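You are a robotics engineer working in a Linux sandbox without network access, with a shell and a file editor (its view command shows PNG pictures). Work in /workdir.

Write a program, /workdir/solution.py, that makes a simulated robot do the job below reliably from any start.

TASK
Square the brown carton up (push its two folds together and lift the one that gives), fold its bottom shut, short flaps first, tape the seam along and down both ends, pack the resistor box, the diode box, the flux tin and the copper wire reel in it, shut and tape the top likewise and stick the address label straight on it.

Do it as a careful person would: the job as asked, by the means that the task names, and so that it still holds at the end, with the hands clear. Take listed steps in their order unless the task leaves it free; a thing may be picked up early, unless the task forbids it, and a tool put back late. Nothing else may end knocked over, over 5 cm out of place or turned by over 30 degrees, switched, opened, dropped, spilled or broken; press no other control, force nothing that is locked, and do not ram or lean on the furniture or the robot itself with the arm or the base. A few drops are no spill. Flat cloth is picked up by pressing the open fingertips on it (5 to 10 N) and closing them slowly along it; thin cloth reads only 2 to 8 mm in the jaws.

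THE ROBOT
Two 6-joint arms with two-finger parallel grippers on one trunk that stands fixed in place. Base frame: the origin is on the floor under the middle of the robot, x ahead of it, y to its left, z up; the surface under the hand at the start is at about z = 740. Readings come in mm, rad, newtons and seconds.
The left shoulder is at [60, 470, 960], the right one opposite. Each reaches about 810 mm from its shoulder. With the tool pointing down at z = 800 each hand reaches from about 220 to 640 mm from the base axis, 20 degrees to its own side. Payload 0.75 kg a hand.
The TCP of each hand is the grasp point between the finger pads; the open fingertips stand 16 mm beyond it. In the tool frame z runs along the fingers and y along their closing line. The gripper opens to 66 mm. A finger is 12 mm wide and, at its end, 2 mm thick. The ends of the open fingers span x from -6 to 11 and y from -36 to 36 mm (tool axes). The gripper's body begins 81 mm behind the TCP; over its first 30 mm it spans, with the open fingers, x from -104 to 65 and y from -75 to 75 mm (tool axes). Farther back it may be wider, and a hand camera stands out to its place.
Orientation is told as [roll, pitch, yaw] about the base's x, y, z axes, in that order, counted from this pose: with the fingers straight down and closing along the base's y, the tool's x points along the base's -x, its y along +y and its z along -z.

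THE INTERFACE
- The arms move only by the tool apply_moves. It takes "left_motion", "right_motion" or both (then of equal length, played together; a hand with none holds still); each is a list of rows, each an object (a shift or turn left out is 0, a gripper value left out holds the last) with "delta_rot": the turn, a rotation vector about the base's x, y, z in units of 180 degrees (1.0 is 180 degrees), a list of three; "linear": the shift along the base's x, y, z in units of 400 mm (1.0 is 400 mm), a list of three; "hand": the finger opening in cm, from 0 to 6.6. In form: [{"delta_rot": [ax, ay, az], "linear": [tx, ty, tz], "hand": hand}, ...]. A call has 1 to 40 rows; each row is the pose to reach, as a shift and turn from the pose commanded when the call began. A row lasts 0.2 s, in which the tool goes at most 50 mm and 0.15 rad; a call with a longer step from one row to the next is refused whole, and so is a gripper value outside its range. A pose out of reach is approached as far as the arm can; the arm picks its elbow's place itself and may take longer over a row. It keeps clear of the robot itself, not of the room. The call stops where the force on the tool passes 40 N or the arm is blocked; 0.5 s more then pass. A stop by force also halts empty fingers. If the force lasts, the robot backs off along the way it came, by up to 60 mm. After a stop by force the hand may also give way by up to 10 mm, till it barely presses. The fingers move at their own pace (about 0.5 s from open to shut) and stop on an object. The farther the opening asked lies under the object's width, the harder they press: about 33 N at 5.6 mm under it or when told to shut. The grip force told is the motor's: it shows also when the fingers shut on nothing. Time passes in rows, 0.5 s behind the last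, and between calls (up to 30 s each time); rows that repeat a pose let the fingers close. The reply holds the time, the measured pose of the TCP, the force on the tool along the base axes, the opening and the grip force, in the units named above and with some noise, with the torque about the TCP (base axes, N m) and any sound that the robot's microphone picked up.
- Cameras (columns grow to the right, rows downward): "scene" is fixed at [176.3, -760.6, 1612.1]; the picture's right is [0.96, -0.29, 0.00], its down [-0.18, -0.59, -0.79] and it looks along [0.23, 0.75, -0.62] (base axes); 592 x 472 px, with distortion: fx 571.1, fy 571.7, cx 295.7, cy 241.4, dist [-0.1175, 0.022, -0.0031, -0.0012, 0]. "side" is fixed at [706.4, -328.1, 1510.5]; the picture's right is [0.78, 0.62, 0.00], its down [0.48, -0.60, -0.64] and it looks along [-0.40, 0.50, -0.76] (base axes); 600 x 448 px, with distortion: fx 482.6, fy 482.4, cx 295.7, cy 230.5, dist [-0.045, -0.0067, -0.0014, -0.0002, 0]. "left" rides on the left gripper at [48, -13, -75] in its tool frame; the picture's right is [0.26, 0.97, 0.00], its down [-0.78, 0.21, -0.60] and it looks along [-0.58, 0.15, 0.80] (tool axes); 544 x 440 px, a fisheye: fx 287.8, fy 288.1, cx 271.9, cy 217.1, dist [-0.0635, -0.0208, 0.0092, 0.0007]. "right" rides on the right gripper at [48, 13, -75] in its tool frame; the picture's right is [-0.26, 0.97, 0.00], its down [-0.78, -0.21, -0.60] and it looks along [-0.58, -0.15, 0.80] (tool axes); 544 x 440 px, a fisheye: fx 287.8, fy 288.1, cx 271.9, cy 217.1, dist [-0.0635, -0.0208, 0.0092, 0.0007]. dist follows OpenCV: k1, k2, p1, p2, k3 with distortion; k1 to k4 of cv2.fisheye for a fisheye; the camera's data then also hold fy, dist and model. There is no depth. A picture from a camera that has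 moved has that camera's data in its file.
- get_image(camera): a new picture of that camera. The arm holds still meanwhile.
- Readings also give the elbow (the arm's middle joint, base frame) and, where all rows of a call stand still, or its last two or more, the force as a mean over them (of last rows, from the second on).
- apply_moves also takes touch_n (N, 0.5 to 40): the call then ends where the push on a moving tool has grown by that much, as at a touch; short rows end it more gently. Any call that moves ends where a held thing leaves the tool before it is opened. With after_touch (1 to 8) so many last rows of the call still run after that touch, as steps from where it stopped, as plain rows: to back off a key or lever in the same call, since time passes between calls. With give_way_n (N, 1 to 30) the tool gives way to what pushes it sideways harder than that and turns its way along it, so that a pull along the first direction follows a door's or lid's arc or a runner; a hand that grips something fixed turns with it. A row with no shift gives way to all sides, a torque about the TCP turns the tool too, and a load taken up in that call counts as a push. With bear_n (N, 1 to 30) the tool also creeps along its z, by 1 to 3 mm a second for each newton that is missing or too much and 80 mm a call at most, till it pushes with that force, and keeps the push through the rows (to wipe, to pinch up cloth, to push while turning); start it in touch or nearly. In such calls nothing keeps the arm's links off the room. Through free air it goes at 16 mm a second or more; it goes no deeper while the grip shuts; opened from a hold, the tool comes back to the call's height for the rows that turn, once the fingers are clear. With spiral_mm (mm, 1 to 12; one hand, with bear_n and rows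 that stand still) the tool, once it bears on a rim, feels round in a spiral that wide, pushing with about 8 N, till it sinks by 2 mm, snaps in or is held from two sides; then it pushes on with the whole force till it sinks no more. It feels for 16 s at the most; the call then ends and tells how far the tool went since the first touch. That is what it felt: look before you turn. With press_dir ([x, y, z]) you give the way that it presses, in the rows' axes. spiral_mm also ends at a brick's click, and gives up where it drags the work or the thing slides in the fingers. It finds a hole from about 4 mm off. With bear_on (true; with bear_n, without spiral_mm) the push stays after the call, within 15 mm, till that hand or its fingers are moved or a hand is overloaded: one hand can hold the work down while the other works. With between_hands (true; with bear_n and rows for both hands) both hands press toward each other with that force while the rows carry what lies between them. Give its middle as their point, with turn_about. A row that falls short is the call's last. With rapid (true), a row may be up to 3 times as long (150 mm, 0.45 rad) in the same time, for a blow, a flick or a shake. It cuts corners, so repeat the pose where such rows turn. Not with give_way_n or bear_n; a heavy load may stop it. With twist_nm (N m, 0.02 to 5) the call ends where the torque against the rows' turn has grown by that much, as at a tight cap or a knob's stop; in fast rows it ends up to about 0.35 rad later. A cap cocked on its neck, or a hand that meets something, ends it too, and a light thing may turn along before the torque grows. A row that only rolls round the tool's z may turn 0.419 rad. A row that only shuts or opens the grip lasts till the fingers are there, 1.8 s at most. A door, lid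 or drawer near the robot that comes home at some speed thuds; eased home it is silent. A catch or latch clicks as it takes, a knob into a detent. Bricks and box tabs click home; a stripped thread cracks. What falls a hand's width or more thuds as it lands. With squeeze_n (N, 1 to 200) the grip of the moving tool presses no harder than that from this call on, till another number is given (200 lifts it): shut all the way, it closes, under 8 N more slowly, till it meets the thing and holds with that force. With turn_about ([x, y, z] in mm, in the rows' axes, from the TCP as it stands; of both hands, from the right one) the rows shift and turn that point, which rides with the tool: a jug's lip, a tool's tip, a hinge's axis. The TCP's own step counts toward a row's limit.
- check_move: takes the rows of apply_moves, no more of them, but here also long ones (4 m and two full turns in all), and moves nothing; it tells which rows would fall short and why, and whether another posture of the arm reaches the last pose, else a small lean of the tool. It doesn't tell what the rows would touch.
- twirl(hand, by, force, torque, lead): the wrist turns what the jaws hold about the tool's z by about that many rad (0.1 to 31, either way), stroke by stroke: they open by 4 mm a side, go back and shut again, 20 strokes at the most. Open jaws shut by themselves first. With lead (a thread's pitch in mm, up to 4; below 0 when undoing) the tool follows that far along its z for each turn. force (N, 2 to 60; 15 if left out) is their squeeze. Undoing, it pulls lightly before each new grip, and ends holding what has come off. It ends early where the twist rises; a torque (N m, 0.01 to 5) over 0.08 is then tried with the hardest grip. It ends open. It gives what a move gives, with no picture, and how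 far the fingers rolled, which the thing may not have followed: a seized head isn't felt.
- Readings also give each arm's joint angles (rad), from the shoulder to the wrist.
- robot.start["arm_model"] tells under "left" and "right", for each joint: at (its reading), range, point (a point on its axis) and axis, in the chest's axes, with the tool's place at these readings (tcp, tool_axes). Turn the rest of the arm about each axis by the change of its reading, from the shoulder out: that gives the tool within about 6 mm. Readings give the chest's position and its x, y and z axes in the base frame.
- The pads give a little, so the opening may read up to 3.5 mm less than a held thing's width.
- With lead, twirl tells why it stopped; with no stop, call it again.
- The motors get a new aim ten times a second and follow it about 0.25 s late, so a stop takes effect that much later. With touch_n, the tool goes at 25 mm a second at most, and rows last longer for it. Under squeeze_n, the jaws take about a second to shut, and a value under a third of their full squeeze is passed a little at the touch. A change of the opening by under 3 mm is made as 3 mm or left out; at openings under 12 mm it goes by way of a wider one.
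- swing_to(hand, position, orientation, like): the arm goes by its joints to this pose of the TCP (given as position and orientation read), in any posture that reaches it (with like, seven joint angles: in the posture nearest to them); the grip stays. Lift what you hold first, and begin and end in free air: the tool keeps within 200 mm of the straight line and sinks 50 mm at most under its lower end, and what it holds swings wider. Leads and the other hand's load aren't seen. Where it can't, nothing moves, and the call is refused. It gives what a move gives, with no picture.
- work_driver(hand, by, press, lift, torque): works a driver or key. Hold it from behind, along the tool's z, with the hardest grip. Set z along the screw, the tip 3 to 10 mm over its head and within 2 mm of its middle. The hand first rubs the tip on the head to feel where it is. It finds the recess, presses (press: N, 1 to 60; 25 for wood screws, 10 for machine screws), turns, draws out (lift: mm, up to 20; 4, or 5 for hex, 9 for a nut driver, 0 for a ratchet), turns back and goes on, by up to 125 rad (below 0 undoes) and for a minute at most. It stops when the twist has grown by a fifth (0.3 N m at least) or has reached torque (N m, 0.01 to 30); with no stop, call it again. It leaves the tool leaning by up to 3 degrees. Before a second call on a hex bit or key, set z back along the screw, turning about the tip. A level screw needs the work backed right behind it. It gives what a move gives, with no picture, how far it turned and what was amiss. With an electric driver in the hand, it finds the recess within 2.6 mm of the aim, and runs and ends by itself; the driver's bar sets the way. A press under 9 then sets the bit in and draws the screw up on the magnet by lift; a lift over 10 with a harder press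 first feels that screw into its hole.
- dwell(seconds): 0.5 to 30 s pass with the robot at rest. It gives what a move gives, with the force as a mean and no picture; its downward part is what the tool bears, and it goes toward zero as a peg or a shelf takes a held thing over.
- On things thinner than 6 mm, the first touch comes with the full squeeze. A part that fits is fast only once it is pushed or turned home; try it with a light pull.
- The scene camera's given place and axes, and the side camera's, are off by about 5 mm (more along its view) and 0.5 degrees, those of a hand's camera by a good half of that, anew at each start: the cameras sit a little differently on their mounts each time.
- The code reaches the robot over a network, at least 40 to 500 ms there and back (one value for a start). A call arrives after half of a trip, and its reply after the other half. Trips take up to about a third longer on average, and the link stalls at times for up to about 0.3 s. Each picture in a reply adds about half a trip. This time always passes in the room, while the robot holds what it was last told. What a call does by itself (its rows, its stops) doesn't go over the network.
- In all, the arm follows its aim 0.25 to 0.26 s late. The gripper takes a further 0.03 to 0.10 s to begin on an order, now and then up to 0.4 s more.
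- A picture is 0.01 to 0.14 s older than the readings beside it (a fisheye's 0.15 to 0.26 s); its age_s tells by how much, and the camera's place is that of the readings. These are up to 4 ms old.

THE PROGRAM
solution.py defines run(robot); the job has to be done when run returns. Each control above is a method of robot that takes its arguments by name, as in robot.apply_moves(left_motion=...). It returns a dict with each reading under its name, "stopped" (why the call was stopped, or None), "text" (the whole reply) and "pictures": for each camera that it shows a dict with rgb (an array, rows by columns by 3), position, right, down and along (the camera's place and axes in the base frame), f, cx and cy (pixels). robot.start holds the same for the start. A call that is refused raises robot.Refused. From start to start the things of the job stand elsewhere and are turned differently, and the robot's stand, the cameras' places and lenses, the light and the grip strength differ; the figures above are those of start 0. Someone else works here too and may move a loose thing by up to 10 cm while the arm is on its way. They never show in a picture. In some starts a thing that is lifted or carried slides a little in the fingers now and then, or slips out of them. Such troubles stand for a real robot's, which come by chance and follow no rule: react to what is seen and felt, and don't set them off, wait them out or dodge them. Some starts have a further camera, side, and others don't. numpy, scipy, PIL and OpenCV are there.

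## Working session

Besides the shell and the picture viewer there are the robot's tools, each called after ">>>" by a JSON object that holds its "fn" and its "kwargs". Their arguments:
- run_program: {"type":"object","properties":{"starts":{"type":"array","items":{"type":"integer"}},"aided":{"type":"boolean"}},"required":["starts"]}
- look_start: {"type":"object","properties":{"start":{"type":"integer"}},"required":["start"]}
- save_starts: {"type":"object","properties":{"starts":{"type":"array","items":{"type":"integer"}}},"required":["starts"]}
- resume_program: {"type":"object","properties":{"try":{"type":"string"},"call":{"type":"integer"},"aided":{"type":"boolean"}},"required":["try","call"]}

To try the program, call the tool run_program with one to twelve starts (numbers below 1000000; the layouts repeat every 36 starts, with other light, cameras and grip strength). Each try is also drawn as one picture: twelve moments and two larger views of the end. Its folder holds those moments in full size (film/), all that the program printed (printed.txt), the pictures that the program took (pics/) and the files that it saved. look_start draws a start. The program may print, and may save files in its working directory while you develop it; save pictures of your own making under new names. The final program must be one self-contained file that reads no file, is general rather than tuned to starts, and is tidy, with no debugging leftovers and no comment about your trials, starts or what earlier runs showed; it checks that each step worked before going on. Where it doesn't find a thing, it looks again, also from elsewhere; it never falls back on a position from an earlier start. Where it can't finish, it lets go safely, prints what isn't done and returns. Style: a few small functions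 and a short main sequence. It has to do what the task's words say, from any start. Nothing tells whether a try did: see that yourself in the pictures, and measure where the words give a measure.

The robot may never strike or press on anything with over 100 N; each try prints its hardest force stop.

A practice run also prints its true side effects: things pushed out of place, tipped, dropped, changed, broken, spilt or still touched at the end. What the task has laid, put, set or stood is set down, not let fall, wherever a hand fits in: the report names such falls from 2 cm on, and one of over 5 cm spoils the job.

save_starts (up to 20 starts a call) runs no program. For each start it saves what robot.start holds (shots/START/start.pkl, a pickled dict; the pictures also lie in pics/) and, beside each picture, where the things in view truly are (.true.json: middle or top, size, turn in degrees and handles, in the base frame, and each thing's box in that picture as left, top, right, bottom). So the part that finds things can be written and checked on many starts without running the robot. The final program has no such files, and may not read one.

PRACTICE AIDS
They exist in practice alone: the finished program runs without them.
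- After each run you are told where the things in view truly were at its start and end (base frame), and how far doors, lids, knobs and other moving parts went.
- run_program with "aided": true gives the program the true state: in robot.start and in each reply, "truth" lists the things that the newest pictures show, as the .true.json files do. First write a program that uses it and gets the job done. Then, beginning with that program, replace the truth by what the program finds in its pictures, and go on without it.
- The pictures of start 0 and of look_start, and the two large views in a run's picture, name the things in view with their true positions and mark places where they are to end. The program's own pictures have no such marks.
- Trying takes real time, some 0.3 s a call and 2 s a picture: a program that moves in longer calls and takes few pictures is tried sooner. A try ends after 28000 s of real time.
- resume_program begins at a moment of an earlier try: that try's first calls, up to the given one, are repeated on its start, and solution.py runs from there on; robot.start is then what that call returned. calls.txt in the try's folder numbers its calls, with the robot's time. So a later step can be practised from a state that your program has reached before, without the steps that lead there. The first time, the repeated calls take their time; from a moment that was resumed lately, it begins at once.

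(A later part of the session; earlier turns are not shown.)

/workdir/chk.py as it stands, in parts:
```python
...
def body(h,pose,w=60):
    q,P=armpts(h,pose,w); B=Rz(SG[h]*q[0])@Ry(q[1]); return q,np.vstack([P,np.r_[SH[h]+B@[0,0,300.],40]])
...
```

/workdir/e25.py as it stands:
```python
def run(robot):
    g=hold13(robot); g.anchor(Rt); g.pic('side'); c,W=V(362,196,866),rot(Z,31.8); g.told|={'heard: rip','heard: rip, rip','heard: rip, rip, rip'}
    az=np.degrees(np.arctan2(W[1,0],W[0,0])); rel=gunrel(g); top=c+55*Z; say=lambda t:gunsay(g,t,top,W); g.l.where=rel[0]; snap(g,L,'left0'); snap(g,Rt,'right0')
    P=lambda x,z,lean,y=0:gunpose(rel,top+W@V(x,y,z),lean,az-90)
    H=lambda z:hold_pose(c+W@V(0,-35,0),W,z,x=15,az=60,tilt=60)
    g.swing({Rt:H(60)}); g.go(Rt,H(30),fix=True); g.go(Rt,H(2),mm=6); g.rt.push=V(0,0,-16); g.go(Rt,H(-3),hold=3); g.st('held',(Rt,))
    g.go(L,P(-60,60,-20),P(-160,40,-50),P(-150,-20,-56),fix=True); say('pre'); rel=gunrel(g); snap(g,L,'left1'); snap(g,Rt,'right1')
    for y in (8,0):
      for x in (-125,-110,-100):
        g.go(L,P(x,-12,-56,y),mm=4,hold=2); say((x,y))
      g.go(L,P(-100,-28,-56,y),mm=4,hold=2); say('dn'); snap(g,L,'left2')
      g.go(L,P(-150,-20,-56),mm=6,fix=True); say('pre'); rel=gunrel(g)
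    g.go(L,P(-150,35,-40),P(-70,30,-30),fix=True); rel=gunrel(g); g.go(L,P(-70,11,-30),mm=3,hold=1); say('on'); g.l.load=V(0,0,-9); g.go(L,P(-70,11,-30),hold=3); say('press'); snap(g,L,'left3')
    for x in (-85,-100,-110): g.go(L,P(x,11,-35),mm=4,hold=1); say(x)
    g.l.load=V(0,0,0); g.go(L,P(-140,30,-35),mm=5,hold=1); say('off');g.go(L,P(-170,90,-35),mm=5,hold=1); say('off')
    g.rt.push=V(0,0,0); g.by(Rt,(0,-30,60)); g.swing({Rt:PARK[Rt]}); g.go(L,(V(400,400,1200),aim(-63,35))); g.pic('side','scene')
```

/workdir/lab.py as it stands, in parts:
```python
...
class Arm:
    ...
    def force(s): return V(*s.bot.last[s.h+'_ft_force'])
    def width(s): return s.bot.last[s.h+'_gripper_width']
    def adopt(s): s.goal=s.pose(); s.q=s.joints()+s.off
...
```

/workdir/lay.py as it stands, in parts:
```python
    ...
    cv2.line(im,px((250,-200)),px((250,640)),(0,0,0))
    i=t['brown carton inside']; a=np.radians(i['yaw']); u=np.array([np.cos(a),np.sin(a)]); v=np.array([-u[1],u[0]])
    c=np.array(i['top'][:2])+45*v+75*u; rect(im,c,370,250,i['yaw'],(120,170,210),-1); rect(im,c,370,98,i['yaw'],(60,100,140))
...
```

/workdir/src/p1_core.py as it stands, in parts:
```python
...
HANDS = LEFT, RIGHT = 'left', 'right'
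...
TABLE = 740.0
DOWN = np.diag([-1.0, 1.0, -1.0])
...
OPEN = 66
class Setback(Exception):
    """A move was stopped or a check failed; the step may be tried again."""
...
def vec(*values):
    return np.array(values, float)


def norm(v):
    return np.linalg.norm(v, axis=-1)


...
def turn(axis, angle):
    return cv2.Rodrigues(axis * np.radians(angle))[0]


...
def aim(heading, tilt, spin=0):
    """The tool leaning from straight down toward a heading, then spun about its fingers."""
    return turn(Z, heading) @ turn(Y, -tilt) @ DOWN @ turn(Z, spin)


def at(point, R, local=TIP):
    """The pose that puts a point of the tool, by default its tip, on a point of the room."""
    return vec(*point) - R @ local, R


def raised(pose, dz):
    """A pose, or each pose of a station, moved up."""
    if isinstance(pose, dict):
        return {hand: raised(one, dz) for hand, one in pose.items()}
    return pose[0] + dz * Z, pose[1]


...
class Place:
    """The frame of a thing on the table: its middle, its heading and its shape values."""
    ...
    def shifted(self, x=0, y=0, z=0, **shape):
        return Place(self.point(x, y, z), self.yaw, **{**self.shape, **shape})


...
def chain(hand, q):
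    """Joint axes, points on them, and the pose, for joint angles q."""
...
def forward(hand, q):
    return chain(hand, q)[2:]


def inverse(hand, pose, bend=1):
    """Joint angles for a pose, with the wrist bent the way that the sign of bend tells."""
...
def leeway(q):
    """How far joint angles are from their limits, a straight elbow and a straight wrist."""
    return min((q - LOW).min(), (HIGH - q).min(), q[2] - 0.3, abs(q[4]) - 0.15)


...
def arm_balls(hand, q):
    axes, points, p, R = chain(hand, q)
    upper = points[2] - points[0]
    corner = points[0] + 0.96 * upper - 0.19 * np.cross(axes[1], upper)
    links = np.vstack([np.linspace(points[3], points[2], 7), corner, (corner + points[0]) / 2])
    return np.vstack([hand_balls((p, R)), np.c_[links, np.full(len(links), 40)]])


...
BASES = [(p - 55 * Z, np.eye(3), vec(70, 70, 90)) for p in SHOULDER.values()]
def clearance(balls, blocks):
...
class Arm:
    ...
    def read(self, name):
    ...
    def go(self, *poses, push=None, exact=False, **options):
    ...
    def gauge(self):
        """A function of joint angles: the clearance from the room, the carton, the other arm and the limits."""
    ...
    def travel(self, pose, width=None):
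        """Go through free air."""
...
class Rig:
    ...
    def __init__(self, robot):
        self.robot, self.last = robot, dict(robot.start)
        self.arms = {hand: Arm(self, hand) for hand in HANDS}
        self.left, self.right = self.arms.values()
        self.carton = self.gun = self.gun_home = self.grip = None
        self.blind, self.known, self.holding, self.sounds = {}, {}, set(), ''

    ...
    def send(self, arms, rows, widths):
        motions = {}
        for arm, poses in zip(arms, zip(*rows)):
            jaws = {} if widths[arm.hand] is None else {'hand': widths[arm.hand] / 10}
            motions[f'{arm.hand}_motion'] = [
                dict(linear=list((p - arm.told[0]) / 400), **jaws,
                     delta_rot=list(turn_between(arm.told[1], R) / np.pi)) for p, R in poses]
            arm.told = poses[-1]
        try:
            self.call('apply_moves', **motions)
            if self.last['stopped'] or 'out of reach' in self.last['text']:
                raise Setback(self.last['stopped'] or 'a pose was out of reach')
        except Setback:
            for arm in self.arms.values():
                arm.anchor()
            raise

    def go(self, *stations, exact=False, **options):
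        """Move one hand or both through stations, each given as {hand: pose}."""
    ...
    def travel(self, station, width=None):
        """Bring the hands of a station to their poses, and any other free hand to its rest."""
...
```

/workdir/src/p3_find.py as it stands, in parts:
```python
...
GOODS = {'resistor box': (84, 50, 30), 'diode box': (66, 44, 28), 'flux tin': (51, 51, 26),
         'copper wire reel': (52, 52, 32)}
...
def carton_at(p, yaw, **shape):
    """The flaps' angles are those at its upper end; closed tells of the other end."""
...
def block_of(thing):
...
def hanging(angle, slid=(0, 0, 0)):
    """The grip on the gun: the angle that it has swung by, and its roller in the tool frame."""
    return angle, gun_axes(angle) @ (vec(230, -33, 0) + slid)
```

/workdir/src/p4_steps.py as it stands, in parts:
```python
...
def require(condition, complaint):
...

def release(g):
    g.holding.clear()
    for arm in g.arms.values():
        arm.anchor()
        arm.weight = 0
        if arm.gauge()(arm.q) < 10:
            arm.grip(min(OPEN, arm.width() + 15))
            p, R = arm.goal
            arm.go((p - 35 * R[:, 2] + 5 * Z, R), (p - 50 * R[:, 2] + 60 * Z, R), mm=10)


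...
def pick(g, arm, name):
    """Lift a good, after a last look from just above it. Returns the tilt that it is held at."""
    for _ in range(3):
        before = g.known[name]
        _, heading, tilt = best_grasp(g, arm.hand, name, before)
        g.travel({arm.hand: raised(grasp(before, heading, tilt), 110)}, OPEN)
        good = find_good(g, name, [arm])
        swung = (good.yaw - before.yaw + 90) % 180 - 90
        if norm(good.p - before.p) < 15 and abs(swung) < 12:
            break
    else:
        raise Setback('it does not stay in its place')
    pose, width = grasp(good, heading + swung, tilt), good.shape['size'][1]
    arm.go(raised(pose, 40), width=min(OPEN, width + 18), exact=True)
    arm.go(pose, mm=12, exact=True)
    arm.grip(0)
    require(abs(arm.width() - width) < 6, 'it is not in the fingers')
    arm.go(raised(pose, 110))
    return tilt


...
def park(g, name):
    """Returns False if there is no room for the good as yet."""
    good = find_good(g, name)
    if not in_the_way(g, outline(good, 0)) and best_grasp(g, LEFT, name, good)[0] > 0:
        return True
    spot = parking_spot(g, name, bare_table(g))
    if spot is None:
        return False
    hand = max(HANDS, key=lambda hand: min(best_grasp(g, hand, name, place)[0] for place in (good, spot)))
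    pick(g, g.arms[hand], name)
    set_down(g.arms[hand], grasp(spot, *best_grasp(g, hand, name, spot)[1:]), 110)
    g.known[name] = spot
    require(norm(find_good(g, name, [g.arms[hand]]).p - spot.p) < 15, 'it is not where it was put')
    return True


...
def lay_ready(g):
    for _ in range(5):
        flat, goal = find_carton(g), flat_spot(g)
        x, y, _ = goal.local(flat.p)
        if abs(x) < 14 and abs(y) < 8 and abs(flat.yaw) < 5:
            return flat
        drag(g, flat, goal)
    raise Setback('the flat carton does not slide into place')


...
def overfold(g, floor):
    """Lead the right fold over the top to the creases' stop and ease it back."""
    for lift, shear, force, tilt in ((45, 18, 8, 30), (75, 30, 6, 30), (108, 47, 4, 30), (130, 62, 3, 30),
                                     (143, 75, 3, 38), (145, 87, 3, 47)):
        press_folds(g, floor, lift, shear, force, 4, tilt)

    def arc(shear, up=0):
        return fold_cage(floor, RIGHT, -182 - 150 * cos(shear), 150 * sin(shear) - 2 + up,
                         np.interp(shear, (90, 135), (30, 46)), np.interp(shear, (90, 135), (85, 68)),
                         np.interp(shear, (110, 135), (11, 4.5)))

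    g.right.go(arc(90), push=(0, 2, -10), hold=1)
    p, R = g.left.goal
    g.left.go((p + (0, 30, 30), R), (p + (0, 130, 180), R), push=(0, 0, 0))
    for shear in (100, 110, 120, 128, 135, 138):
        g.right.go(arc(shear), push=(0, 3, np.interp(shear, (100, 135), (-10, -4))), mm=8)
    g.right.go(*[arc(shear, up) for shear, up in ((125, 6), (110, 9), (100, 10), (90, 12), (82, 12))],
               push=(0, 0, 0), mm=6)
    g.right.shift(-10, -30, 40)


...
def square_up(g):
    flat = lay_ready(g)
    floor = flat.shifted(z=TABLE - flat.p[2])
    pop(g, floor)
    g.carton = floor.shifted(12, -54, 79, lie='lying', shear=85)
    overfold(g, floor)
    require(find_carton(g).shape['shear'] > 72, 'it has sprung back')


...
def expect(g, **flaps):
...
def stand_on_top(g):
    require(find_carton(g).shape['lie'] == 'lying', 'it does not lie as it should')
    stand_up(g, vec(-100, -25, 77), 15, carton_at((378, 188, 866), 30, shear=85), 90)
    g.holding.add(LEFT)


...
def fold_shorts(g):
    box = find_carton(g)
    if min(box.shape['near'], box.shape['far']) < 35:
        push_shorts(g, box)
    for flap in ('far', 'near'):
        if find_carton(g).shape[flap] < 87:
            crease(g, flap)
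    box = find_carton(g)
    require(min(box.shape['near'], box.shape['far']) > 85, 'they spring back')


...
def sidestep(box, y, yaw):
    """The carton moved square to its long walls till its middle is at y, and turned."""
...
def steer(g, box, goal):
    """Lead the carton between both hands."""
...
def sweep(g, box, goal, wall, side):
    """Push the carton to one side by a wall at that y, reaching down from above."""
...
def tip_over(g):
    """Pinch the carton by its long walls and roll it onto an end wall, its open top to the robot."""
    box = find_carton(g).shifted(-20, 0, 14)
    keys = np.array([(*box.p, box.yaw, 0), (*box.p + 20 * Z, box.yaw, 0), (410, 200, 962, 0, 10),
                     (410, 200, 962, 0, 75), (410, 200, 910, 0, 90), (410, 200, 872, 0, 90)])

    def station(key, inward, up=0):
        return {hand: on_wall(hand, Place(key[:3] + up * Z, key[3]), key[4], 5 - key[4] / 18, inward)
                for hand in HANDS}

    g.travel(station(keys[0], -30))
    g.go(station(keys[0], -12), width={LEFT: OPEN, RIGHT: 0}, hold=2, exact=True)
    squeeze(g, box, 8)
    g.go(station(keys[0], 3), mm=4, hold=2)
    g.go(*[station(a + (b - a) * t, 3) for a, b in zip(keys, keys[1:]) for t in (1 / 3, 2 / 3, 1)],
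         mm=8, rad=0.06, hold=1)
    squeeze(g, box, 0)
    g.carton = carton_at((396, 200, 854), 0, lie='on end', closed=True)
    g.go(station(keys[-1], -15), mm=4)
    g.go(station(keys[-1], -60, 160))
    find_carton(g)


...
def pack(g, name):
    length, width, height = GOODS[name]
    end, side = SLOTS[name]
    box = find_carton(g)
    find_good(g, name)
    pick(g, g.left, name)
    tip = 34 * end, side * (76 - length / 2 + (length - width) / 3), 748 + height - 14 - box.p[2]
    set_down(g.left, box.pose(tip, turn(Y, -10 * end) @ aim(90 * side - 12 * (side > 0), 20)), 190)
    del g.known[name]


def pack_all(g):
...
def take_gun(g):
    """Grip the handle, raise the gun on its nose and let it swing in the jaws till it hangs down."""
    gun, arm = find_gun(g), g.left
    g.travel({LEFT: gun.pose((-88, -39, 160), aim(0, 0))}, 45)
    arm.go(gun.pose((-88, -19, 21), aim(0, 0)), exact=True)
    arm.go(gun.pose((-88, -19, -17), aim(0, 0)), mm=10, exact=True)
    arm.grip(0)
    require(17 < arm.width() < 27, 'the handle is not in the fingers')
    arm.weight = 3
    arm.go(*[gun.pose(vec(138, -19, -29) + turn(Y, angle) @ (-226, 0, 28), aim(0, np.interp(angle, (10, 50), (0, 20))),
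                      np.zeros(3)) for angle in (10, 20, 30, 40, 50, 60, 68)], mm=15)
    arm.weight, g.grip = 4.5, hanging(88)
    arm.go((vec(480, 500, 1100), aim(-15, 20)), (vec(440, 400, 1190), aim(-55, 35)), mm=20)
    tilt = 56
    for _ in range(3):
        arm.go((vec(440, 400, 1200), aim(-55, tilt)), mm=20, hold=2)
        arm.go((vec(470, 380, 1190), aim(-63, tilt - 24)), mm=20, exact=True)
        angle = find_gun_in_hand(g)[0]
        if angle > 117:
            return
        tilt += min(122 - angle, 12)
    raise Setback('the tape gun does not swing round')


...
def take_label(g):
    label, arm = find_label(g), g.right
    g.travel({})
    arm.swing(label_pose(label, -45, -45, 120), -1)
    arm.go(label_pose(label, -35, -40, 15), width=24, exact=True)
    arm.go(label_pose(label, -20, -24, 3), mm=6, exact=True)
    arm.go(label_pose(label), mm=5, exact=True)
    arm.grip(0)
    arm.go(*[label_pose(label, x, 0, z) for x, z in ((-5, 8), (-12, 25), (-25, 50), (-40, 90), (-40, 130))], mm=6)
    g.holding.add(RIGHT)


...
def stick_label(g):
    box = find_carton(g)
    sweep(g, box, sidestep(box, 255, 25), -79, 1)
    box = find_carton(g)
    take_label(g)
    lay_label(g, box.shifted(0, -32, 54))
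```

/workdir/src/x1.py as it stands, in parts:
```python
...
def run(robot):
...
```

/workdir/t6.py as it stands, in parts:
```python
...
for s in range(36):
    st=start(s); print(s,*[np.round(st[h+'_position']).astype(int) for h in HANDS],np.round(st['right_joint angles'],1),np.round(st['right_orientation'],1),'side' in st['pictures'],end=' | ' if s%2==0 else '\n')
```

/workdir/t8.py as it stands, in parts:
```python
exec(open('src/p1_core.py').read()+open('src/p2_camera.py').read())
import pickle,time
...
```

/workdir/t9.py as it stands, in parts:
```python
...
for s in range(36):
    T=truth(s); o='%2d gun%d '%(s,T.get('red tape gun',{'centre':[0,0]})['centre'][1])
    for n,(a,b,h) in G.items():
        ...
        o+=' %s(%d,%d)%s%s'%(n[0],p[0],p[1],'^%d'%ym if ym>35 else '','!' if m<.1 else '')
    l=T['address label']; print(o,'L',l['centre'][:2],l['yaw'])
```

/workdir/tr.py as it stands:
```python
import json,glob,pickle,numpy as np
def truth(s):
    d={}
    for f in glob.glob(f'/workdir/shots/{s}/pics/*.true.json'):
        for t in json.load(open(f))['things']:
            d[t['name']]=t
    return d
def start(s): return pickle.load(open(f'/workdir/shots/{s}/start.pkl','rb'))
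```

```bash
cd /workdir/src && sed -i 's/vec(230, -33, 0)/vec(234, -34, 0)/' p3_find.py && cat > p3c_look.py <<'EOF'


# ---------------------------------------------------------------- looking for things

CAMERA, CLEAR_SIGHT = vec(48, 0, -75), turn(Y, -14) @ Z


def viewpoint(arm, point, distance, heading, tilt):
    """A free pose, near the one wished for, whose camera has the point clear of the fingers."""
    room = arm.gauge()

    def pose(way):
        return at(point, aim(heading + way[0], tilt + way[1]), CAMERA + (distance + way[2]) * CLEAR_SIGHT)

    ways = itertools.product((0, -15, 15, -30, 30), (0, -10, 10, 20), (0, 50))
    return pose(max(ways, key=lambda way: min(room(inverse(arm.hand, pose(way))), 35) - norm(way) / 8))


def looks(g, sights):
    """Pictures of the free hands from their sights, and then from elsewhere, as long as asked for."""
    for shift in (0, 30, -30):
        hands = [hand for hand in sights if hand not in g.holding]
        for hand in hands:
            point, distance, heading, tilt = sights[hand]
            pose = viewpoint(g.arms[hand], point, distance + abs(shift), heading + shift, tilt)
            g.arms[hand].travel(pose, OPEN)
        yield [photograph(g.arms[hand]) for hand in hands]


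def first_found(name, fit, attempts):
    for views in attempts:
        place = fit(views)
        if place is not None:
            return place
    raise Setback(f'the {name} is not to be seen')


def survey(g):
    """Looks at the right part of the table; the last one serves as long as nothing is touched."""
    if g.survey:
        yield g.survey
    for g.survey in looks(g, {LEFT: (vec(480, 130, TABLE), 430, -50, 10), RIGHT: (vec(410, -20, TABLE), 380, 45, 0)}):
        yield g.survey


def find_good(g, name, arm=None):
    close = [[photograph(arm)]] if arm else []
    g.known[name] = first_found(name, lambda views: fit_good(g, name, views), itertools.chain(close, survey(g)))
    return g.known[name]


def find_label(g):
    label = first_found('label', lambda views: fit_label(g, views), survey(g))
    g.known['feeder'] = label.shifted(15, 0, -38, size=(146, 120, 76))
    return label


def find_gun(g):
    point = g.gun.p if g.gun else vec(450, 560, 770)
    g.gun = first_found('tape gun', lambda views: fit_gun(g, views), looks(g, {LEFT: (point, 330, 40, 8)}))
    return g.gun


def find_gun_in_hand(g):
    g.grip = fit_grip(g, photograph(g.left))
    return g.grip


def find_carton(g):
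    """Refine the carton as it is expected, unless it was seen and not touched since."""
    if g.carton is None or g.carton is not g.seen:
        point = block_of(g.carton)[0] if g.carton else vec(450, 280, TABLE)
        flat = g.carton is None or g.carton.shape['shear'] < 10
        sights = {LEFT: (point, 430, -75, 5 if flat else 25), RIGHT: (point, 450 if flat else 400, 60, 32)}
        g.carton = g.seen = first_found('carton', lambda views: fit_carton(g, views), looks(g, sights))
    return g.carton
EOF
cat > p3b_fit.py <<'EOF'


def blind_spots(views):
    return None


def is_taped(g):
    expect(g)
    find_carton(g)
    return True
EOF
python3 - <<'EOF'
s=open('/workdir/src/p1_core.py').read()
s=s.replace("self.carton = self.gun = self.gun_home = self.grip = None","self.carton = self.seen = self.survey = self.gun = self.gun_home = self.grip = None")
open('/workdir/src/p1_core.py','w').write(s)
s=open('/workdir/src/p4_steps.py').read()
s=s.replace("find_good(g, name, [arm])","find_good(g, name, arm)").replace("find_good(g, name, [g.arms[hand]])","find_good(g, name, g.arms[hand])")
s=s.replace("    arm.go(raised(pose, 40), width=min(OPEN, width + 18), exact=True)","    g.survey = None\n    arm.go(raised(pose, 40), width=min(OPEN, width + 18), exact=True)")
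s=s.replace("    find_good(g, name)\n    pick(g, g.left, name)","    pick(g, g.left, name)").replace("    del g.known[name]\n","    del g.known[name]\n    expect(g)\n")
s=s.replace("def release(g):\n","def release(g):\n    g.seen = g.survey = None\n")
s=s.replace("    gun, arm = find_gun(g), g.left\n","    gun, arm = find_gun(g), g.left\n    g.gun_home = g.gun_home or gun\n")
s=s.replace("    label, arm = find_label(g), g.right\n","    g.survey = None\n    label, arm = find_label(g), g.right\n")
s=s.replace("    require(find_carton(g).shape['lie'] == 'lying', 'it does not lie as it should')\n","    find_carton(g)\n")
s=s.replace("g.carton = floor.shifted(12, -54, 79, lie='lying', shear=85)","g.carton = floor.shifted(12, -54, 79, shear=85)")
open('/workdir/src/p4_steps.py','w').write(s)
EOF
cat > dry.py <<'EOF'
# offline kinematic dry run: python3 src/dry.py layout [verbose]
import sys,time; sys.path.insert(0,'/workdir')
for f in ('p1_core','p2_camera','p3_find','p3b_fit','p3c_look','p4_steps','p5_main'): exec(compile(open(f'/workdir/src/{f}.py').read(),f,'exec'))
from tr import truth,start
import pickle
np.set_printoptions(precision=2,suppress=True,linewidth=170)
def where():
    f=sys._getframe(); o=[]
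    while f:
        if f.f_code.co_filename in('p4_steps','p3c_look') and f.f_code.co_name not in('attempt','<lambda>','first_found','looks'): o.append(f.f_code.co_name)
        if f.f_code.co_name=='travel' and 'travel' not in o: o.append('travel')
        f=f.f_back
    return '/'.join(o[::-1])
class Fake:
    class Refused(Exception): pass
    def __init__(s,n):
        st=start(n); s.q={h:np.delete(st[h+'_joint angles'],2) for h in HANDS}; s.w={h:66 for h in HANDS}; s.t=0; s.n=0; s.worst={}; s.start=s.reply(); s.T=truth(n); s.pics=0
        T=s.T; pl=[t for k,t in T.items() if 'black banana' in k]; s.dx=50*(n in(17,24,29))-50*(n==15); s.dy=50*(n in (12,14,24,29,32,11,26,31,8))
    def reply(s):
        r=dict(stopped=None,text='heard: rip, rip',t=s.t)
        for h in HANDS:
            p,R=forward(h,s.q[h]); r.update({h+'_position':p,h+'_orientation':Rotation.from_matrix(R@DOWN).as_euler('xyz'),h+'_joint angles':np.insert(s.q[h],2,0),h+'_gripper_width':s.w[h]})
        return r
    def note(s,k,v): key=(where(),k); s.worst[key]=min(s.worst.get(key,1e9),v)
    def check(s,hs):
        B={h:arm_balls(h,s.q[h]) for h in HANDS}; a,b=B.values(); s.note('gap',(norm(a[:,None,:3]-b[:,:3])-a[:,None,3]-b[:,3]).min()+10)
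        for h in hs:
            b=B[h]; body=np.vstack([b[:15],b[17:19],b[21:]]); g=s.g
            s.note(h[0]+'lim',200*leeway(s.q[h])); s.note(h[0]+'wall',(640+s.dy-b[:,1]-b[:,3]).min()); s.note(h[0]+'card',((670+s.dx+np.maximum(b[:,2]-740,0)*.4-b[:,0])*.93-b[:,3]).min())
            s.note(h[0]+'plate',clearance(b[:-2],[(vec(0,0,700),np.eye(3),vec(150,600,133))]+BASES)); s.note(h[0]+'table',(body[:,2]-body[:,3]-740).min()); s.note(h[0]+'rear',b[23,0]+80)
            if 'feeder' in g.known: s.note(h[0]+'feeder',clearance(b,[block_of(g.known['feeder'].shifted(11,0,0,size=(120,118,76)))]))
            goods=[block_of(p) for k,p in g.known.items() if k!='feeder']
            if goods and not any(k in where() for k in('park','pack')): s.note(h[0]+'goods',clearance(b,goods)+5)
            if g.carton and ('travel' in where() or 'label' in where() or 'pick' in where() or 'gun' in where()): s.note(h[0]+'carton',clearance(b if 'travel' in where() else body,g.blocks))
    def apply_moves(s,**m):
        s.n+=1; base={k[:-7]:forward(k[:-7],s.q[k[:-7]]) for k in m}
        for rows in zip(*m.values()):
            for h,r in zip(base,rows):
                q=inverse(h,(base[h][0]+400*vec(*r['linear']),cv2.Rodrigues(np.pi*vec(*r['delta_rot']))[0]@base[h][1]),s.q[h][4]); s.note(h[0]+'jump',100*(.6-abs(q-s.q[h]).max())); s.q[h]=q
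                if 'hand' in r: s.w[h]=max(10*r['hand'],(22 if 'gun' in where() or 'roll' in where() else 48 if 'pick' in where() else 4))
            s.t+=.2; s.check(base)
        s.t+=.8; return s.reply()
    def swing_to(s,hand,position,orientation,like): s.n+=1; s.t+=2; s.q[hand]=inverse(hand,(vec(*position),Rotation.from_euler('xyz',orientation).as_matrix()@DOWN),like[5]); return s.reply()
    def dwell(s,seconds): s.n+=1; s.t+=seconds; return s.reply()
def photograph(arm): arm.rig.robot.pics+=1; arm.rig.robot.n+=2; return arm.hand
def fit_errors(v): return np.zeros((2,12)),1
def fit_good(g,name,v):
    t=g.robot.T.get(name,{'centre':[300,0,755],'yaw':90}); return g.known.get(name) or Place(t['centre'],t['yaw'],size=GOODS[name])
def fit_label(g,v): t=g.robot.T['address label']; return Place(t['centre'],t['yaw']+90)
def fit_gun(g,v): t=g.robot.T.get('red tape gun',{'centre':[443+g.robot.dx,550+g.robot.dy,769],'yaw':0}); return Place(t['centre'],t['yaw'])
def fit_grip(g,v): return hanging(122)
def fit_carton(g,v):
    if g.carton: return g.carton.shifted()
    t=g.robot.T['brown carton inside']; yaw=t['yaw']+90; return carton_at(vec(*t['top'][:2],745)+turn(Z,yaw)@(45,-75,0),yaw,lie='lying',shear=2)
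def bare_table(g): return lambda P:np.all((P[:,0]>253+g.robot.dx)&(P[:,1]>-162+g.robot.dy))
_pf=press_folds
def press_folds(g,floor,lift,shear,force,*a): return _pf(g,floor,lift,shear,force,*a)-20*(force>10)
_park=park
def park(g,name):
    b=g.known[name]; r=_park(g,name); a=g.known[name]
    if a is not b or not r: print(' ',name[0],b.p[:2].astype(int),'->',(a.p[:2].astype(int),a.yaw) if r else 'NOROOM',end='')
    return r
_Rig=Rig
def Rig(robot): robot.g=_Rig(robot); return robot.g
if len(sys.argv)>2 and sys.argv[2]=='park': JOB=JOB[1:2]
elif len(sys.argv)>2: JOB=JOB[1:]
for n in eval('('+sys.argv[1]+',)'):
    r=Fake(n); t=time.time(); print(n,end=''); run(r); print('  calls',r.n,'pics',r.pics,'t',round(r.t),'cpu',round(time.time()-t)); by={}
    for (w,k),v in r.worst.items():
        if v<12 and not(k.endswith('carton') and v>0): by.setdefault(w,[]).append('%s %d'%(k,v))
    for w,l in by.items(): print('     ',w,':',', '.join(l))
EOF
cd /workdir; python3 src/dry.py 13
```

```text
13  r [296  14] -> (array([294, -14]), -90)  d [450  29] -> (array([438,   2]), -60)  calls 766 pics 98 t 1423 cpu 9
      clear_table/park/find_good/survey/travel : rlim 10
      clear_table/park/pick : rfeeder 11
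      clear_table/park/set_down/travel : rlim 2
      clear_table/park/set_down : rlim 2, rfeeder 10
      square_up/pop : ltable -1, rtable -1
      square_up/pop/press_folds : ltable 8
      square_up/overfold/press_folds : ltable -11
      square_up/overfold : lwall -1
      square_up/find_carton/travel : lwall 6
      shut/tape/line_up/steer/travel : rlim 4
      tip_over/travel : lplate 5, lcarton -3, rlim -44, rcarton -7
      tip_over : ljump -565, llim -14, rlim -54
      pack_all/pack/set_down : llim -5
      stick_label/sweep/travel : llim 11
      stick_label/lay_label : gap 11, rcarton -13
```

```bash
cd /workdir; cat e25.py e26.py e27.py | cut -c1-260; cut -c1-200 runs/068*/printed.txt | tail -4; cut -c1-220 runs/070*/printed.txt; cut -c1-200 runs/083*/printed.txt
```

```text
def run(robot):
    g=hold13(robot); g.anchor(Rt); g.pic('side'); c,W=V(362,196,866),rot(Z,31.8); g.told|={'heard: rip','heard: rip, rip','heard: rip, rip, rip'}
    az=np.degrees(np.arctan2(W[1,0],W[0,0])); rel=gunrel(g); top=c+55*Z; say=lambda t:gunsay(g,t,top,W); g.l.where=rel[0]; snap(g,L,'left0'); snap(g,Rt,'right0')
    P=lambda x,z,lean,y=0:gunpose(rel,top+W@V(x,y,z),lean,az-90)
    H=lambda z:hold_pose(c+W@V(0,-35,0),W,z,x=15,az=60,tilt=60)
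    g.swing({Rt:H(60)}); g.go(Rt,H(30),fix=True); g.go(Rt,H(2),mm=6); g.rt.push=V(0,0,-16); g.go(Rt,H(-3),hold=3); g.st('held',(Rt,))
    g.go(L,P(-60,60,-20),P(-160,40,-50),P(-150,-20,-56),fix=True); say('pre'); rel=gunrel(g); snap(g,L,'left1'); snap(g,Rt,'right1')
    for y in (8,0):
      for x in (-125,-110,-100):
        g.go(L,P(x,-12,-56,y),mm=4,hold=2); say((x,y))
      g.go(L,P(-100,-28,-56,y),mm=4,hold=2); say('dn'); snap(g,L,'left2')
      g.go(L,P(-150,-20,-56),mm=6,fix=True); say('pre'); rel=gunrel(g)
    g.go(L,P(-150,35,-40),P(-70,30,-30),fix=True); rel=gunrel(g); g.go(L,P(-70,11,-30),mm=3,hold=1); say('on'); g.l.load=V(0,0,-9); g.go(L,P(-70,11,-30),hold=3); say('press'); snap(g,L,'left3')
    for x in (-85,-100,-110): g.go(L,P(x,11,-35),mm=4,hold=1); say(x)
    g.l.load=V(0,0,0); g.go(L,P(-140,30,-35),mm=5,hold=1); say('off');g.go(L,P(-170,90,-35),mm=5,hold=1); say('off')
    g.rt.push=V(0,0,0); g.by(Rt,(0,-30,60)); g.swing({Rt:PARK[Rt]}); g.go(L,(V(400,400,1200),aim(-63,35))); g.pic('side','scene')
def relof(a,b=-2,Lg=230):
    G=rot(Y,a)@R0@rot(Z,b); return G@V(Lg,-33,0),G
def probe(g,h,way):
    p0,Ra=g.arm[h].cmd; rows=[dict(linear=list((p-p0)/400),delta_rot=list(rv(R@Ra.T)/np.pi)) for p,R in way]
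    return g.r.check_move(**{h+'_motion':rows})['text']
def run(robot):
    g=lab13(robot); g.go(Rt,PARK[Rt]); g.swing({L:(V(200,150,1150),aim(0,0))}); import re
    print(probe(g,L,[(V(100,100,z),aim(0,0)) for z in range(1150,800,-25)]))
    for x in (150,100,50,0,-50,-100):
        o=[]
        for y in (250,200,150,100,50,0,-50):
            zs=list(range(1150,790,-10)); t=probe(g,L,[(V(x,y,z),aim(0,0)) for z in zs]); m=re.search(r"row (\d+): the arm would meet",t); o.append(zs[int(m[1])-1] if m else 0)
        print(x,o)
    rel=relof(122); g.swing({L:gunpose(rel,V(270,140,1000),-35,-58)})
    for top in (921,850):
      for cx,cy,az in ((362,196,32),(380,196,32),(400,196,32),(380,230,32),(380,196,20),(380,230,20),(380,196,45),(380,230,45),(380,230,60),(400,260,45)):
        c=V(cx,cy,top); W=rot(Z,az); S=[(-110,11,-35),(-140,15,-50),(-150,-5,-56),(-145,-25,-56),(-125,-25,-56),(-125,-50,-56),(-145,-50,-56),(-145,-50,-45),(-170,-50,-45)]
        t=probe(g,L,[gunpose(rel,c+W@V(x,0,z),l,az-90) for x,z,l in S]); print(top,cx,cy,az,re.findall(r"row (\d+): (.{0,22}).*?short by (\d+)",t))
def run(robot):
    g=hold13(robot); g.anchor(Rt); putback(g); g.swing({L:PARK[L]}); steer(g,V(362,196,866),rot(Z,31.8),(400,200),0); g.pic('side'); tipover(g,*box(g)); g.pic('side'); upright(g,V(396,200,854),0,(380,185),31); g.swing(PARK); g.pic('side')
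up t461 |l 340,247,915 e0,4,-7 F-4,-1,50 w0 | [carton 425,126,866 y8.0 t90] bb90 fb90 lb94 lw87@306,187,866 rb93 rw87@527,218,866
TEXT stops so far: 2, the hardest at 58 N
STOP stopped in row 2 (left hand): the force on the tool passed its limit at 58 N (the readings are from after the stop); the commanded pose is now the measured one
set t463 |l 341,246,916 e0,0,0 F-1,-1,15 w0 | [carton 425,125,866 y8.0 t90] bb90 fb90 lb94 lw87@306,187,866 rb93 rw87@528,217,866
pinch t419 |l 385,284,885 e-4,-5,-1 F3,20,0 w66 |r 387,124,887 e-4,2,-3 F-6,-26,6 w0 | [carton 411,130,866 y2.0 t90] bb90 fb90 lb95 lw87@299,203,866 rb93
f3 t420 |l 384,282,903 e-3,-4,0 F4,16,-3 w66 |r 387,122,897 e-4,4,6 F7,-10,-6 w0 | [carton 410,131,876 y2.0 t87] bb90 fb90 lb95 lw87@298,203,881 rb93
f9 t428 |l 417,281,962 e-3,-5,1 F2,17,-1 w66 |r 419,120,966 e-6,4,-3 F1,-13,4 w0 | [carton 401,126,937 y3.0 t90] bb90 fb90 lb94 lw87@371,202,1043 rb93
f12 t430 |l 415,280,908 e-1,-4,2 F-4,18,0 w66 |r 419,120,912 e-5,4,-2 F-6,-22,4 w0 | [carton 394,125,888 y147.0 t90] bb89 fb90 lb93 lw87@392,202,998 rb93
f15 t432 |l 417,281,877 e-3,-5,-5 F-8,19,11 w64 |r 422,120,882 e-8,4,-10 F-7,-26,7 w0 | [carton 397,126,859 y158.0 t90] bb89 fb90 lb93 lw87@395,202,968 rb92 rw87@392,203,745
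off t436 |l 414,338,1030 e0,1,0 F-1,-1,-3 w66 |r 412,60,1030 e1,1,0 F5,5,-2 w0 | [carton 395,125,853 y92.0 t88] bb89 fb90 lb93 lw87@392,198,965 rb92
grip t454 |l 300,199,974 e0,1,-2 F0,-5,0 w4 | [carton 391,125,856 y151.0 t88] bb89 fb90 lb93 lt-3 lw87@396,198,968 rb92
up t459 |l 475,243,906 e1,-1,0 F-7,4,-1 w2 | [carton 420,125,801 y-151.0 t88] bb89 fb90 lb92 lt-4 lw87@477,245,814 rb91 rw87@283,137,794
set t461 |l 475,243,889 e1,-1,0 F0,-1,0 w2 | [carton 417,122,793 y-151.0 t88] bb89 fb90 lb92 lw87@474,243,796 rb90 rw87@280,133,795
[372.12 238.64 848.  ]
over t1021 [355. 193. 919.] w0.4 f22 [0. 2. 2.] ([373.0, 241.0, 892.0], -54.0, 35, [76.0, 114.0, 0.0], array([20., 11., 53.]))
(12, 0, 55) t1023 [354. 193. 903.] w0.4 f22 [-0.  0.  2.] ([372.0, 241.0, 876.0], -54.0, 36, [76.0, 114.0, 0.0], array([20., 10., 53.]))
(8, 0, 40) t1025 [351. 191. 890.] w0.4 f23 [1. 2. 1.] ([372.0, 241.0, 869.0], -54.0, 28, [76.0, 114.0, 0.0], array([21.,  4., 54.]))
(4, 0, 25) t1027 [348. 188. 876.] w0.4 f22 [1. 2. 1.] ([372.0, 240.0, 861.0], -54.0, 18, [76.0, 114.0, 0.0], array([21., -4., 55.]))
(1, 0, 12) t1029 [346. 185. 862.] w0.4 f22 [1. 2. 1.] ([371.0, 238.0, 855.0], -54.0, 8, [76.0, 114.0, 0.0], array([ 21., -11.,  54.]))
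(0, 0, 4) t1031 [345. 185. 859.] w0.4 f22 [ 0. -2.  5.] ([371.0, 238.0, 853.0], -54.0, 2, [76.0, 114.0, 0.0], array([ 21., -13.,  54.]))
press t1037 [346. 185. 858.] w0.4 f22 [0. 0. 6.] ([370.0, 238.0, 853.0], -53.0, 5, [76.0, 114.0, 0.0], array([ 20., -12.,  54.]))
open t1039 [347. 186. 863.] w10.3 f0 [2. 3. 9.] ([370.0, 238.0, 855.0], -52.0, 9, [76.0, 114.0, 0.0], array([19., -9., 54.]))
out t1042 [343. 146. 860.] w12.2 f0 [ 3.  7. -3.] ([370.0, 237.0, 849.0], -52.0, 3, [76.0, 114.0, 0.0], array([ 19., -16.,  93.]))
up t1045 [349.  76. 910.] w12.2 f0 [ 4.  6. -4.] ([370.0, 237.0, 845.0], -52.0, 0, [76.0, 114.0, 0.0], array([ 21.,  23., 172.]))
end t1051 [349.  75. 911.] w12.2 f0 [ 2.  3. -2.] ([370.0, 237.0, 845.0], -52.0, 0, [76.0, 114.0, 0.0], array([ 22.,  24., 173.]))
```

```bash
cd /workdir; python3 - <<'EOF'
s=open('src/p4_steps.py').read()
s=s.replace("(p + (0, 130, 180), R), push","(p + (0, 75, 200), R), push")
s=s.replace("carton_at((378, 188, 866), 30, shear=85)","carton_at((390, 186, 866), 32, shear=85)")
s=s.replace("""    box = find_carton(g).shifted(-20, 0, 14)
    keys""","""    box = find_carton(g)
    if abs(box.yaw) > 6:
        steer(g, box, sidestep(box, 200, 0))
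    box = find_carton(g).shifted(-20, 0, 14)
    keys""")
s=s.replace("    sweep(g, box, sidestep(box, 255, 25), -79, 1)\n","")
open('src/p4_steps.py','w').write(s)
EOF
python3 src/dry.py 13,24,0 x; python3 src/dry.py "*range(36)" park | grep -v "^      "
```

```text
13  r [296  14] -> (array([294, -14]), -90)  d [450  29] -> (array([438,   2]), -60)  calls 686 pics 76 t 1254 cpu 8
      clear_table/find_label/survey/travel : rlim 2
      clear_table/park/find_good/survey/travel : rlim 10
      clear_table/park/pick : rfeeder 11
      clear_table/park/set_down/travel : rlim 2
      clear_table/park/set_down : rlim 2, rfeeder 10
      square_up/pop : ltable -1, rtable -1
      square_up/pop/press_folds : ltable 8
      square_up/overfold/press_folds : ltable -11
      shut/tape/hold_down/travel : rlim 2
      shut/tape/roll_tape/roll : llim -20
      tip_over/travel : rcarton -2
      pack_all/pack/set_down : llim -5
      stick_label/lay_label : rcarton -14
24  r [359  74] -> NOROOM  d [467  33] -> (array([422,  18]), -90)  r [359  74] -> NOROOM  calls 661 pics 72 t 1217 cpu 8
      clear_table/park/pick : rfeeder -12
      square_up/pop : ltable -1, rtable -1, rgoods -12
      square_up/pop/press_folds : ltable 8, rgoods -4
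      square_up/overfold/press_folds : ltable -11
      square_up/overfold : rlim -21
      shut/tape/roll_tape/roll : llim -20
      pack_all/pack/set_down : llim -15
      stick_label/lay_label : rcarton -13
0  r [322 143] -> (array([294,   2]), -90)  d [362  37] -> NOROOM  d [362  37] -> NOROOM  calls 656 pics 72 t 1223 cpu 8
      square_up/pop : ltable -1, rtable -1, rfeeder 5, rgoods -10
      square_up/pop/press_folds : ltable 8, rgoods 3
      square_up/overfold/press_folds : ltable -10
      shut/tape/hold_down/travel : rlim 2
      shut/tape/roll_tape/roll : llim -20
      tip_over/travel : rcarton -2
      pack_all/pack/pick/travel : llim 6
      pack_all/pack/set_down/travel : llim 9
      pack_all/pack/set_down : llim -4
      shut/tape/line_up/steer : rfeeder -1
      stick_label/lay_label : rcarton -13
0  r [322 143] -> (array([294,   2]), -90)  d [362  37] -> NOROOM  d [362  37] -> NOROOM  calls 44 pics 7 t 67 cpu 1
1  r [595 183] -> (array([318, -70]), -120)  d [393 -93] -> (array([398, -54]), -60)  calls 74 pics 11 t 111 cpu 1
2  r [321  31] -> (array([310, -46]), -120)  d [442  46] -> (array([406, -22]), -60)  calls 69 pics 11 t 86 cpu 1
3  r [330   1] -> (array([310, -30]), -120)  d [479  17] -> (array([446,  -6]), -60)  calls 74 pics 11 t 111 cpu 1
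4  r [323  25] -> (array([326, -30]), -120)  calls 44 pics 7 t 68 cpu 0
5  r [307  37] -> (array([294, -46]), -90)  calls 39 pics 7 t 49 cpu 0
6  r [318  26] -> (array([310, -14]), -90)  d [444  30] -> (array([414, -30]), -90)  f [475 -75] -> (array([462, -86]), -90)  calls 101 pics 15 t 134 cpu 1
7  r [333  11] -> (array([326, -22]), -60)  d [483  -2] -> (array([470, -46]), -60)  calls 71 pics 11 t 93 cpu 1
8  r [318  65] -> NOROOM  r [318  65] -> NOROOM  calls 13 pics 3 t 18 cpu 0
9  r [339  12] -> (array([326, -70]), -90)  d [473  32] -> (array([454, -22]), -60)  calls 73 pics 11 t 98 cpu 1
10  r [327  11] -> (array([318,  -6]), -60)  calls 43 pics 7 t 59 cpu 0
11  r [330 131] -> NOROOM  d [440  62] -> (array([430,  10]), -120)  r [330 131] -> NOROOM  calls 43 pics 7 t 58 cpu 1
12  r [322  54] -> NOROOM  d [410  62] -> (array([390,  -6]), -90)  r [322  54] -> NOROOM  calls 39 pics 7 t 52 cpu 1
13  r [296  14] -> (array([294, -14]), -90)  d [450  29] -> (array([438,   2]), -60)  calls 74 pics 11 t 105 cpu 1
14  r [314  34] -> NOROOM  d [443  73] -> NOROOM  r [314  34] -> NOROOM  d [443  73] -> NOROOM  calls 13 pics 3 t 18 cpu 1
15  d [398  -7] -> (array([374, -22]), -90)  calls 39 pics 7 t 49 cpu 0
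16  r [337  94] -> NOROOM  d [450  80] -> (array([414,   2]), -120)  r [337  94] -> NOROOM  calls 43 pics 7 t 57 cpu 1
17  r [407  38] -> (array([406, -22]), -120)  d [493  31] -> (array([494,  10]), -90)  calls 78 pics 11 t 114 cpu 1
18  r [325   7] -> (array([326, -38]), -90)  calls 43 pics 7 t 55 cpu 0
19  r [322  28] -> (array([286,   2]), -90)  d [447  18] -> (array([430, -22]), -60)  calls 73 pics 11 t 97 cpu 1
20  r [341   6] -> (array([310, -22]), -120)  calls 43 pics 7 t 60 cpu 0
21  r [304  41] -> (array([286, -38]), -90)  d [466 -55] -> (array([446, -62]), -60)  f [580 101] -> (array([478,  18]), -90)  calls 105 pics 15 t 152 cpu 2
22  r [287  18] -> (array([286, -14]), -90)  d [409  29] -> (array([390, -30]), -90)  calls 72 pics 11 t 90 cpu 1
23  r [306 105] -> NOROOM  d [409  62] -> (array([390, -22]), -60)  r [306 105] -> NOROOM  calls 43 pics 7 t 56 cpu 1
24  r [359  74] -> NOROOM  d [467  33] -> (array([422,  18]), -90)  r [359  74] -> NOROOM  calls 44 pics 7 t 59 cpu 1
25  r [315  19] -> (array([310,   2]), -90)  d [421  21] -> (array([438,   2]), -60)  calls 73 pics 11 t 96 cpu 1
26  r [296  47] -> (array([286, -22]), -90)  d [401  43] -> NOROOM  d [401  43] -> NOROOM  calls 43 pics 7 t 62 cpu 1
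27  r [334  86] -> (array([358, -46]), -60)  d [425  27] -> (array([422,  -6]), -90)  calls 69 pics 11 t 89 cpu 1
28  r [319  -6] -> (array([318, -38]), -90)  d [448   5] -> (array([438, -30]), -60)  calls 77 pics 11 t 100 cpu 1
29  r [361  56] -> NOROOM  d [473  37] -> NOROOM  r [361  56] -> NOROOM  d [473  37] -> NOROOM  calls 13 pics 3 t 21 cpu 1
30  r [329  52] -> (array([342, -54]), -60)  d [458  30] -> (array([430, -22]), -60)  calls 70 pics 11 t 96 cpu 1
31  r [322  62] -> (array([318, -62]), -90)  d [412  45] -> NOROOM  f [540 206] -> (array([350,  18]), -90)  d [412  45] -> NOROOM  calls 73 pics 11 t 99 cpu 3
32  r [368  70] -> NOROOM  d [467  77] -> (array([294,  18]), -90)  r [368  70] -> NOROOM  calls 47 pics 7 t 62 cpu 1
33  d [455  51] -> (array([454, -62]), -60)  f [536 -93] -> (array([470,  10]), -90)  calls 74 pics 11 t 113 cpu 2
34  d [425  29] -> (array([422, -38]), -60)  calls 43 pics 7 t 56 cpu 0
35  r [300  16] -> (array([302,  -6]), -90)  calls 43 pics 7 t 57 cpu 0
```

```bash
cd /workdir; python3 - <<'EOF'
from tr import *
REF={'black banana plug':(329,-191),'blue banana plug':(391,-189),'red banana plug':(360,-226),'green banana plug':(298,-225),'yellow banana plug':(422,-222),'wiring chart':(688,-390)}
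o={}
for s in range(36):
    T=truth(s); d=[np.array(T[k]['centre'][:2])-v for k,v in REF.items() if k in T]
    o[s]=tuple((np.round(np.mean(d,0)/10)*10).astype(int).tolist()) if d else None
print(o)
print({k for s in range(36) for k in truth(s) if 'carton' not in k})
EOF
```

```text
{0: (0, 0), 1: (0, 0), 2: (0, 0), 3: None, 4: (0, 0), 5: (0, 0), 6: None, 7: None, 8: (0, 0), 9: (0, 0), 10: (0, 0), 11: (0, 50), 12: (0, 50), 13: (0, 0), 14: (0, 50), 15: (-50, 0), 16: (0, 50), 17: None, 18: None, 19: (0, 0), 20: (0, 0), 21: (0, 0), 22: (0, 0), 23: (0, 0), 24: None, 25: (0, 0), 26: (0, 50), 27: (0, 0), 28: (0, 0), 29: None, 30: (0, 0), 31: (0, 50), 32: (0, 50), 33: (0, 0), 34: (0, 0), 35: (0, 0)}
{'copper wire reel', 'diode box', 'blue banana plug', 'flux tin', 'yellow banana plug', 'red tape gun', 'wiring chart', 'green banana plug', 'red banana plug', 'label feeder', 'black banana plug', 'resistor box', 'address label'}
```

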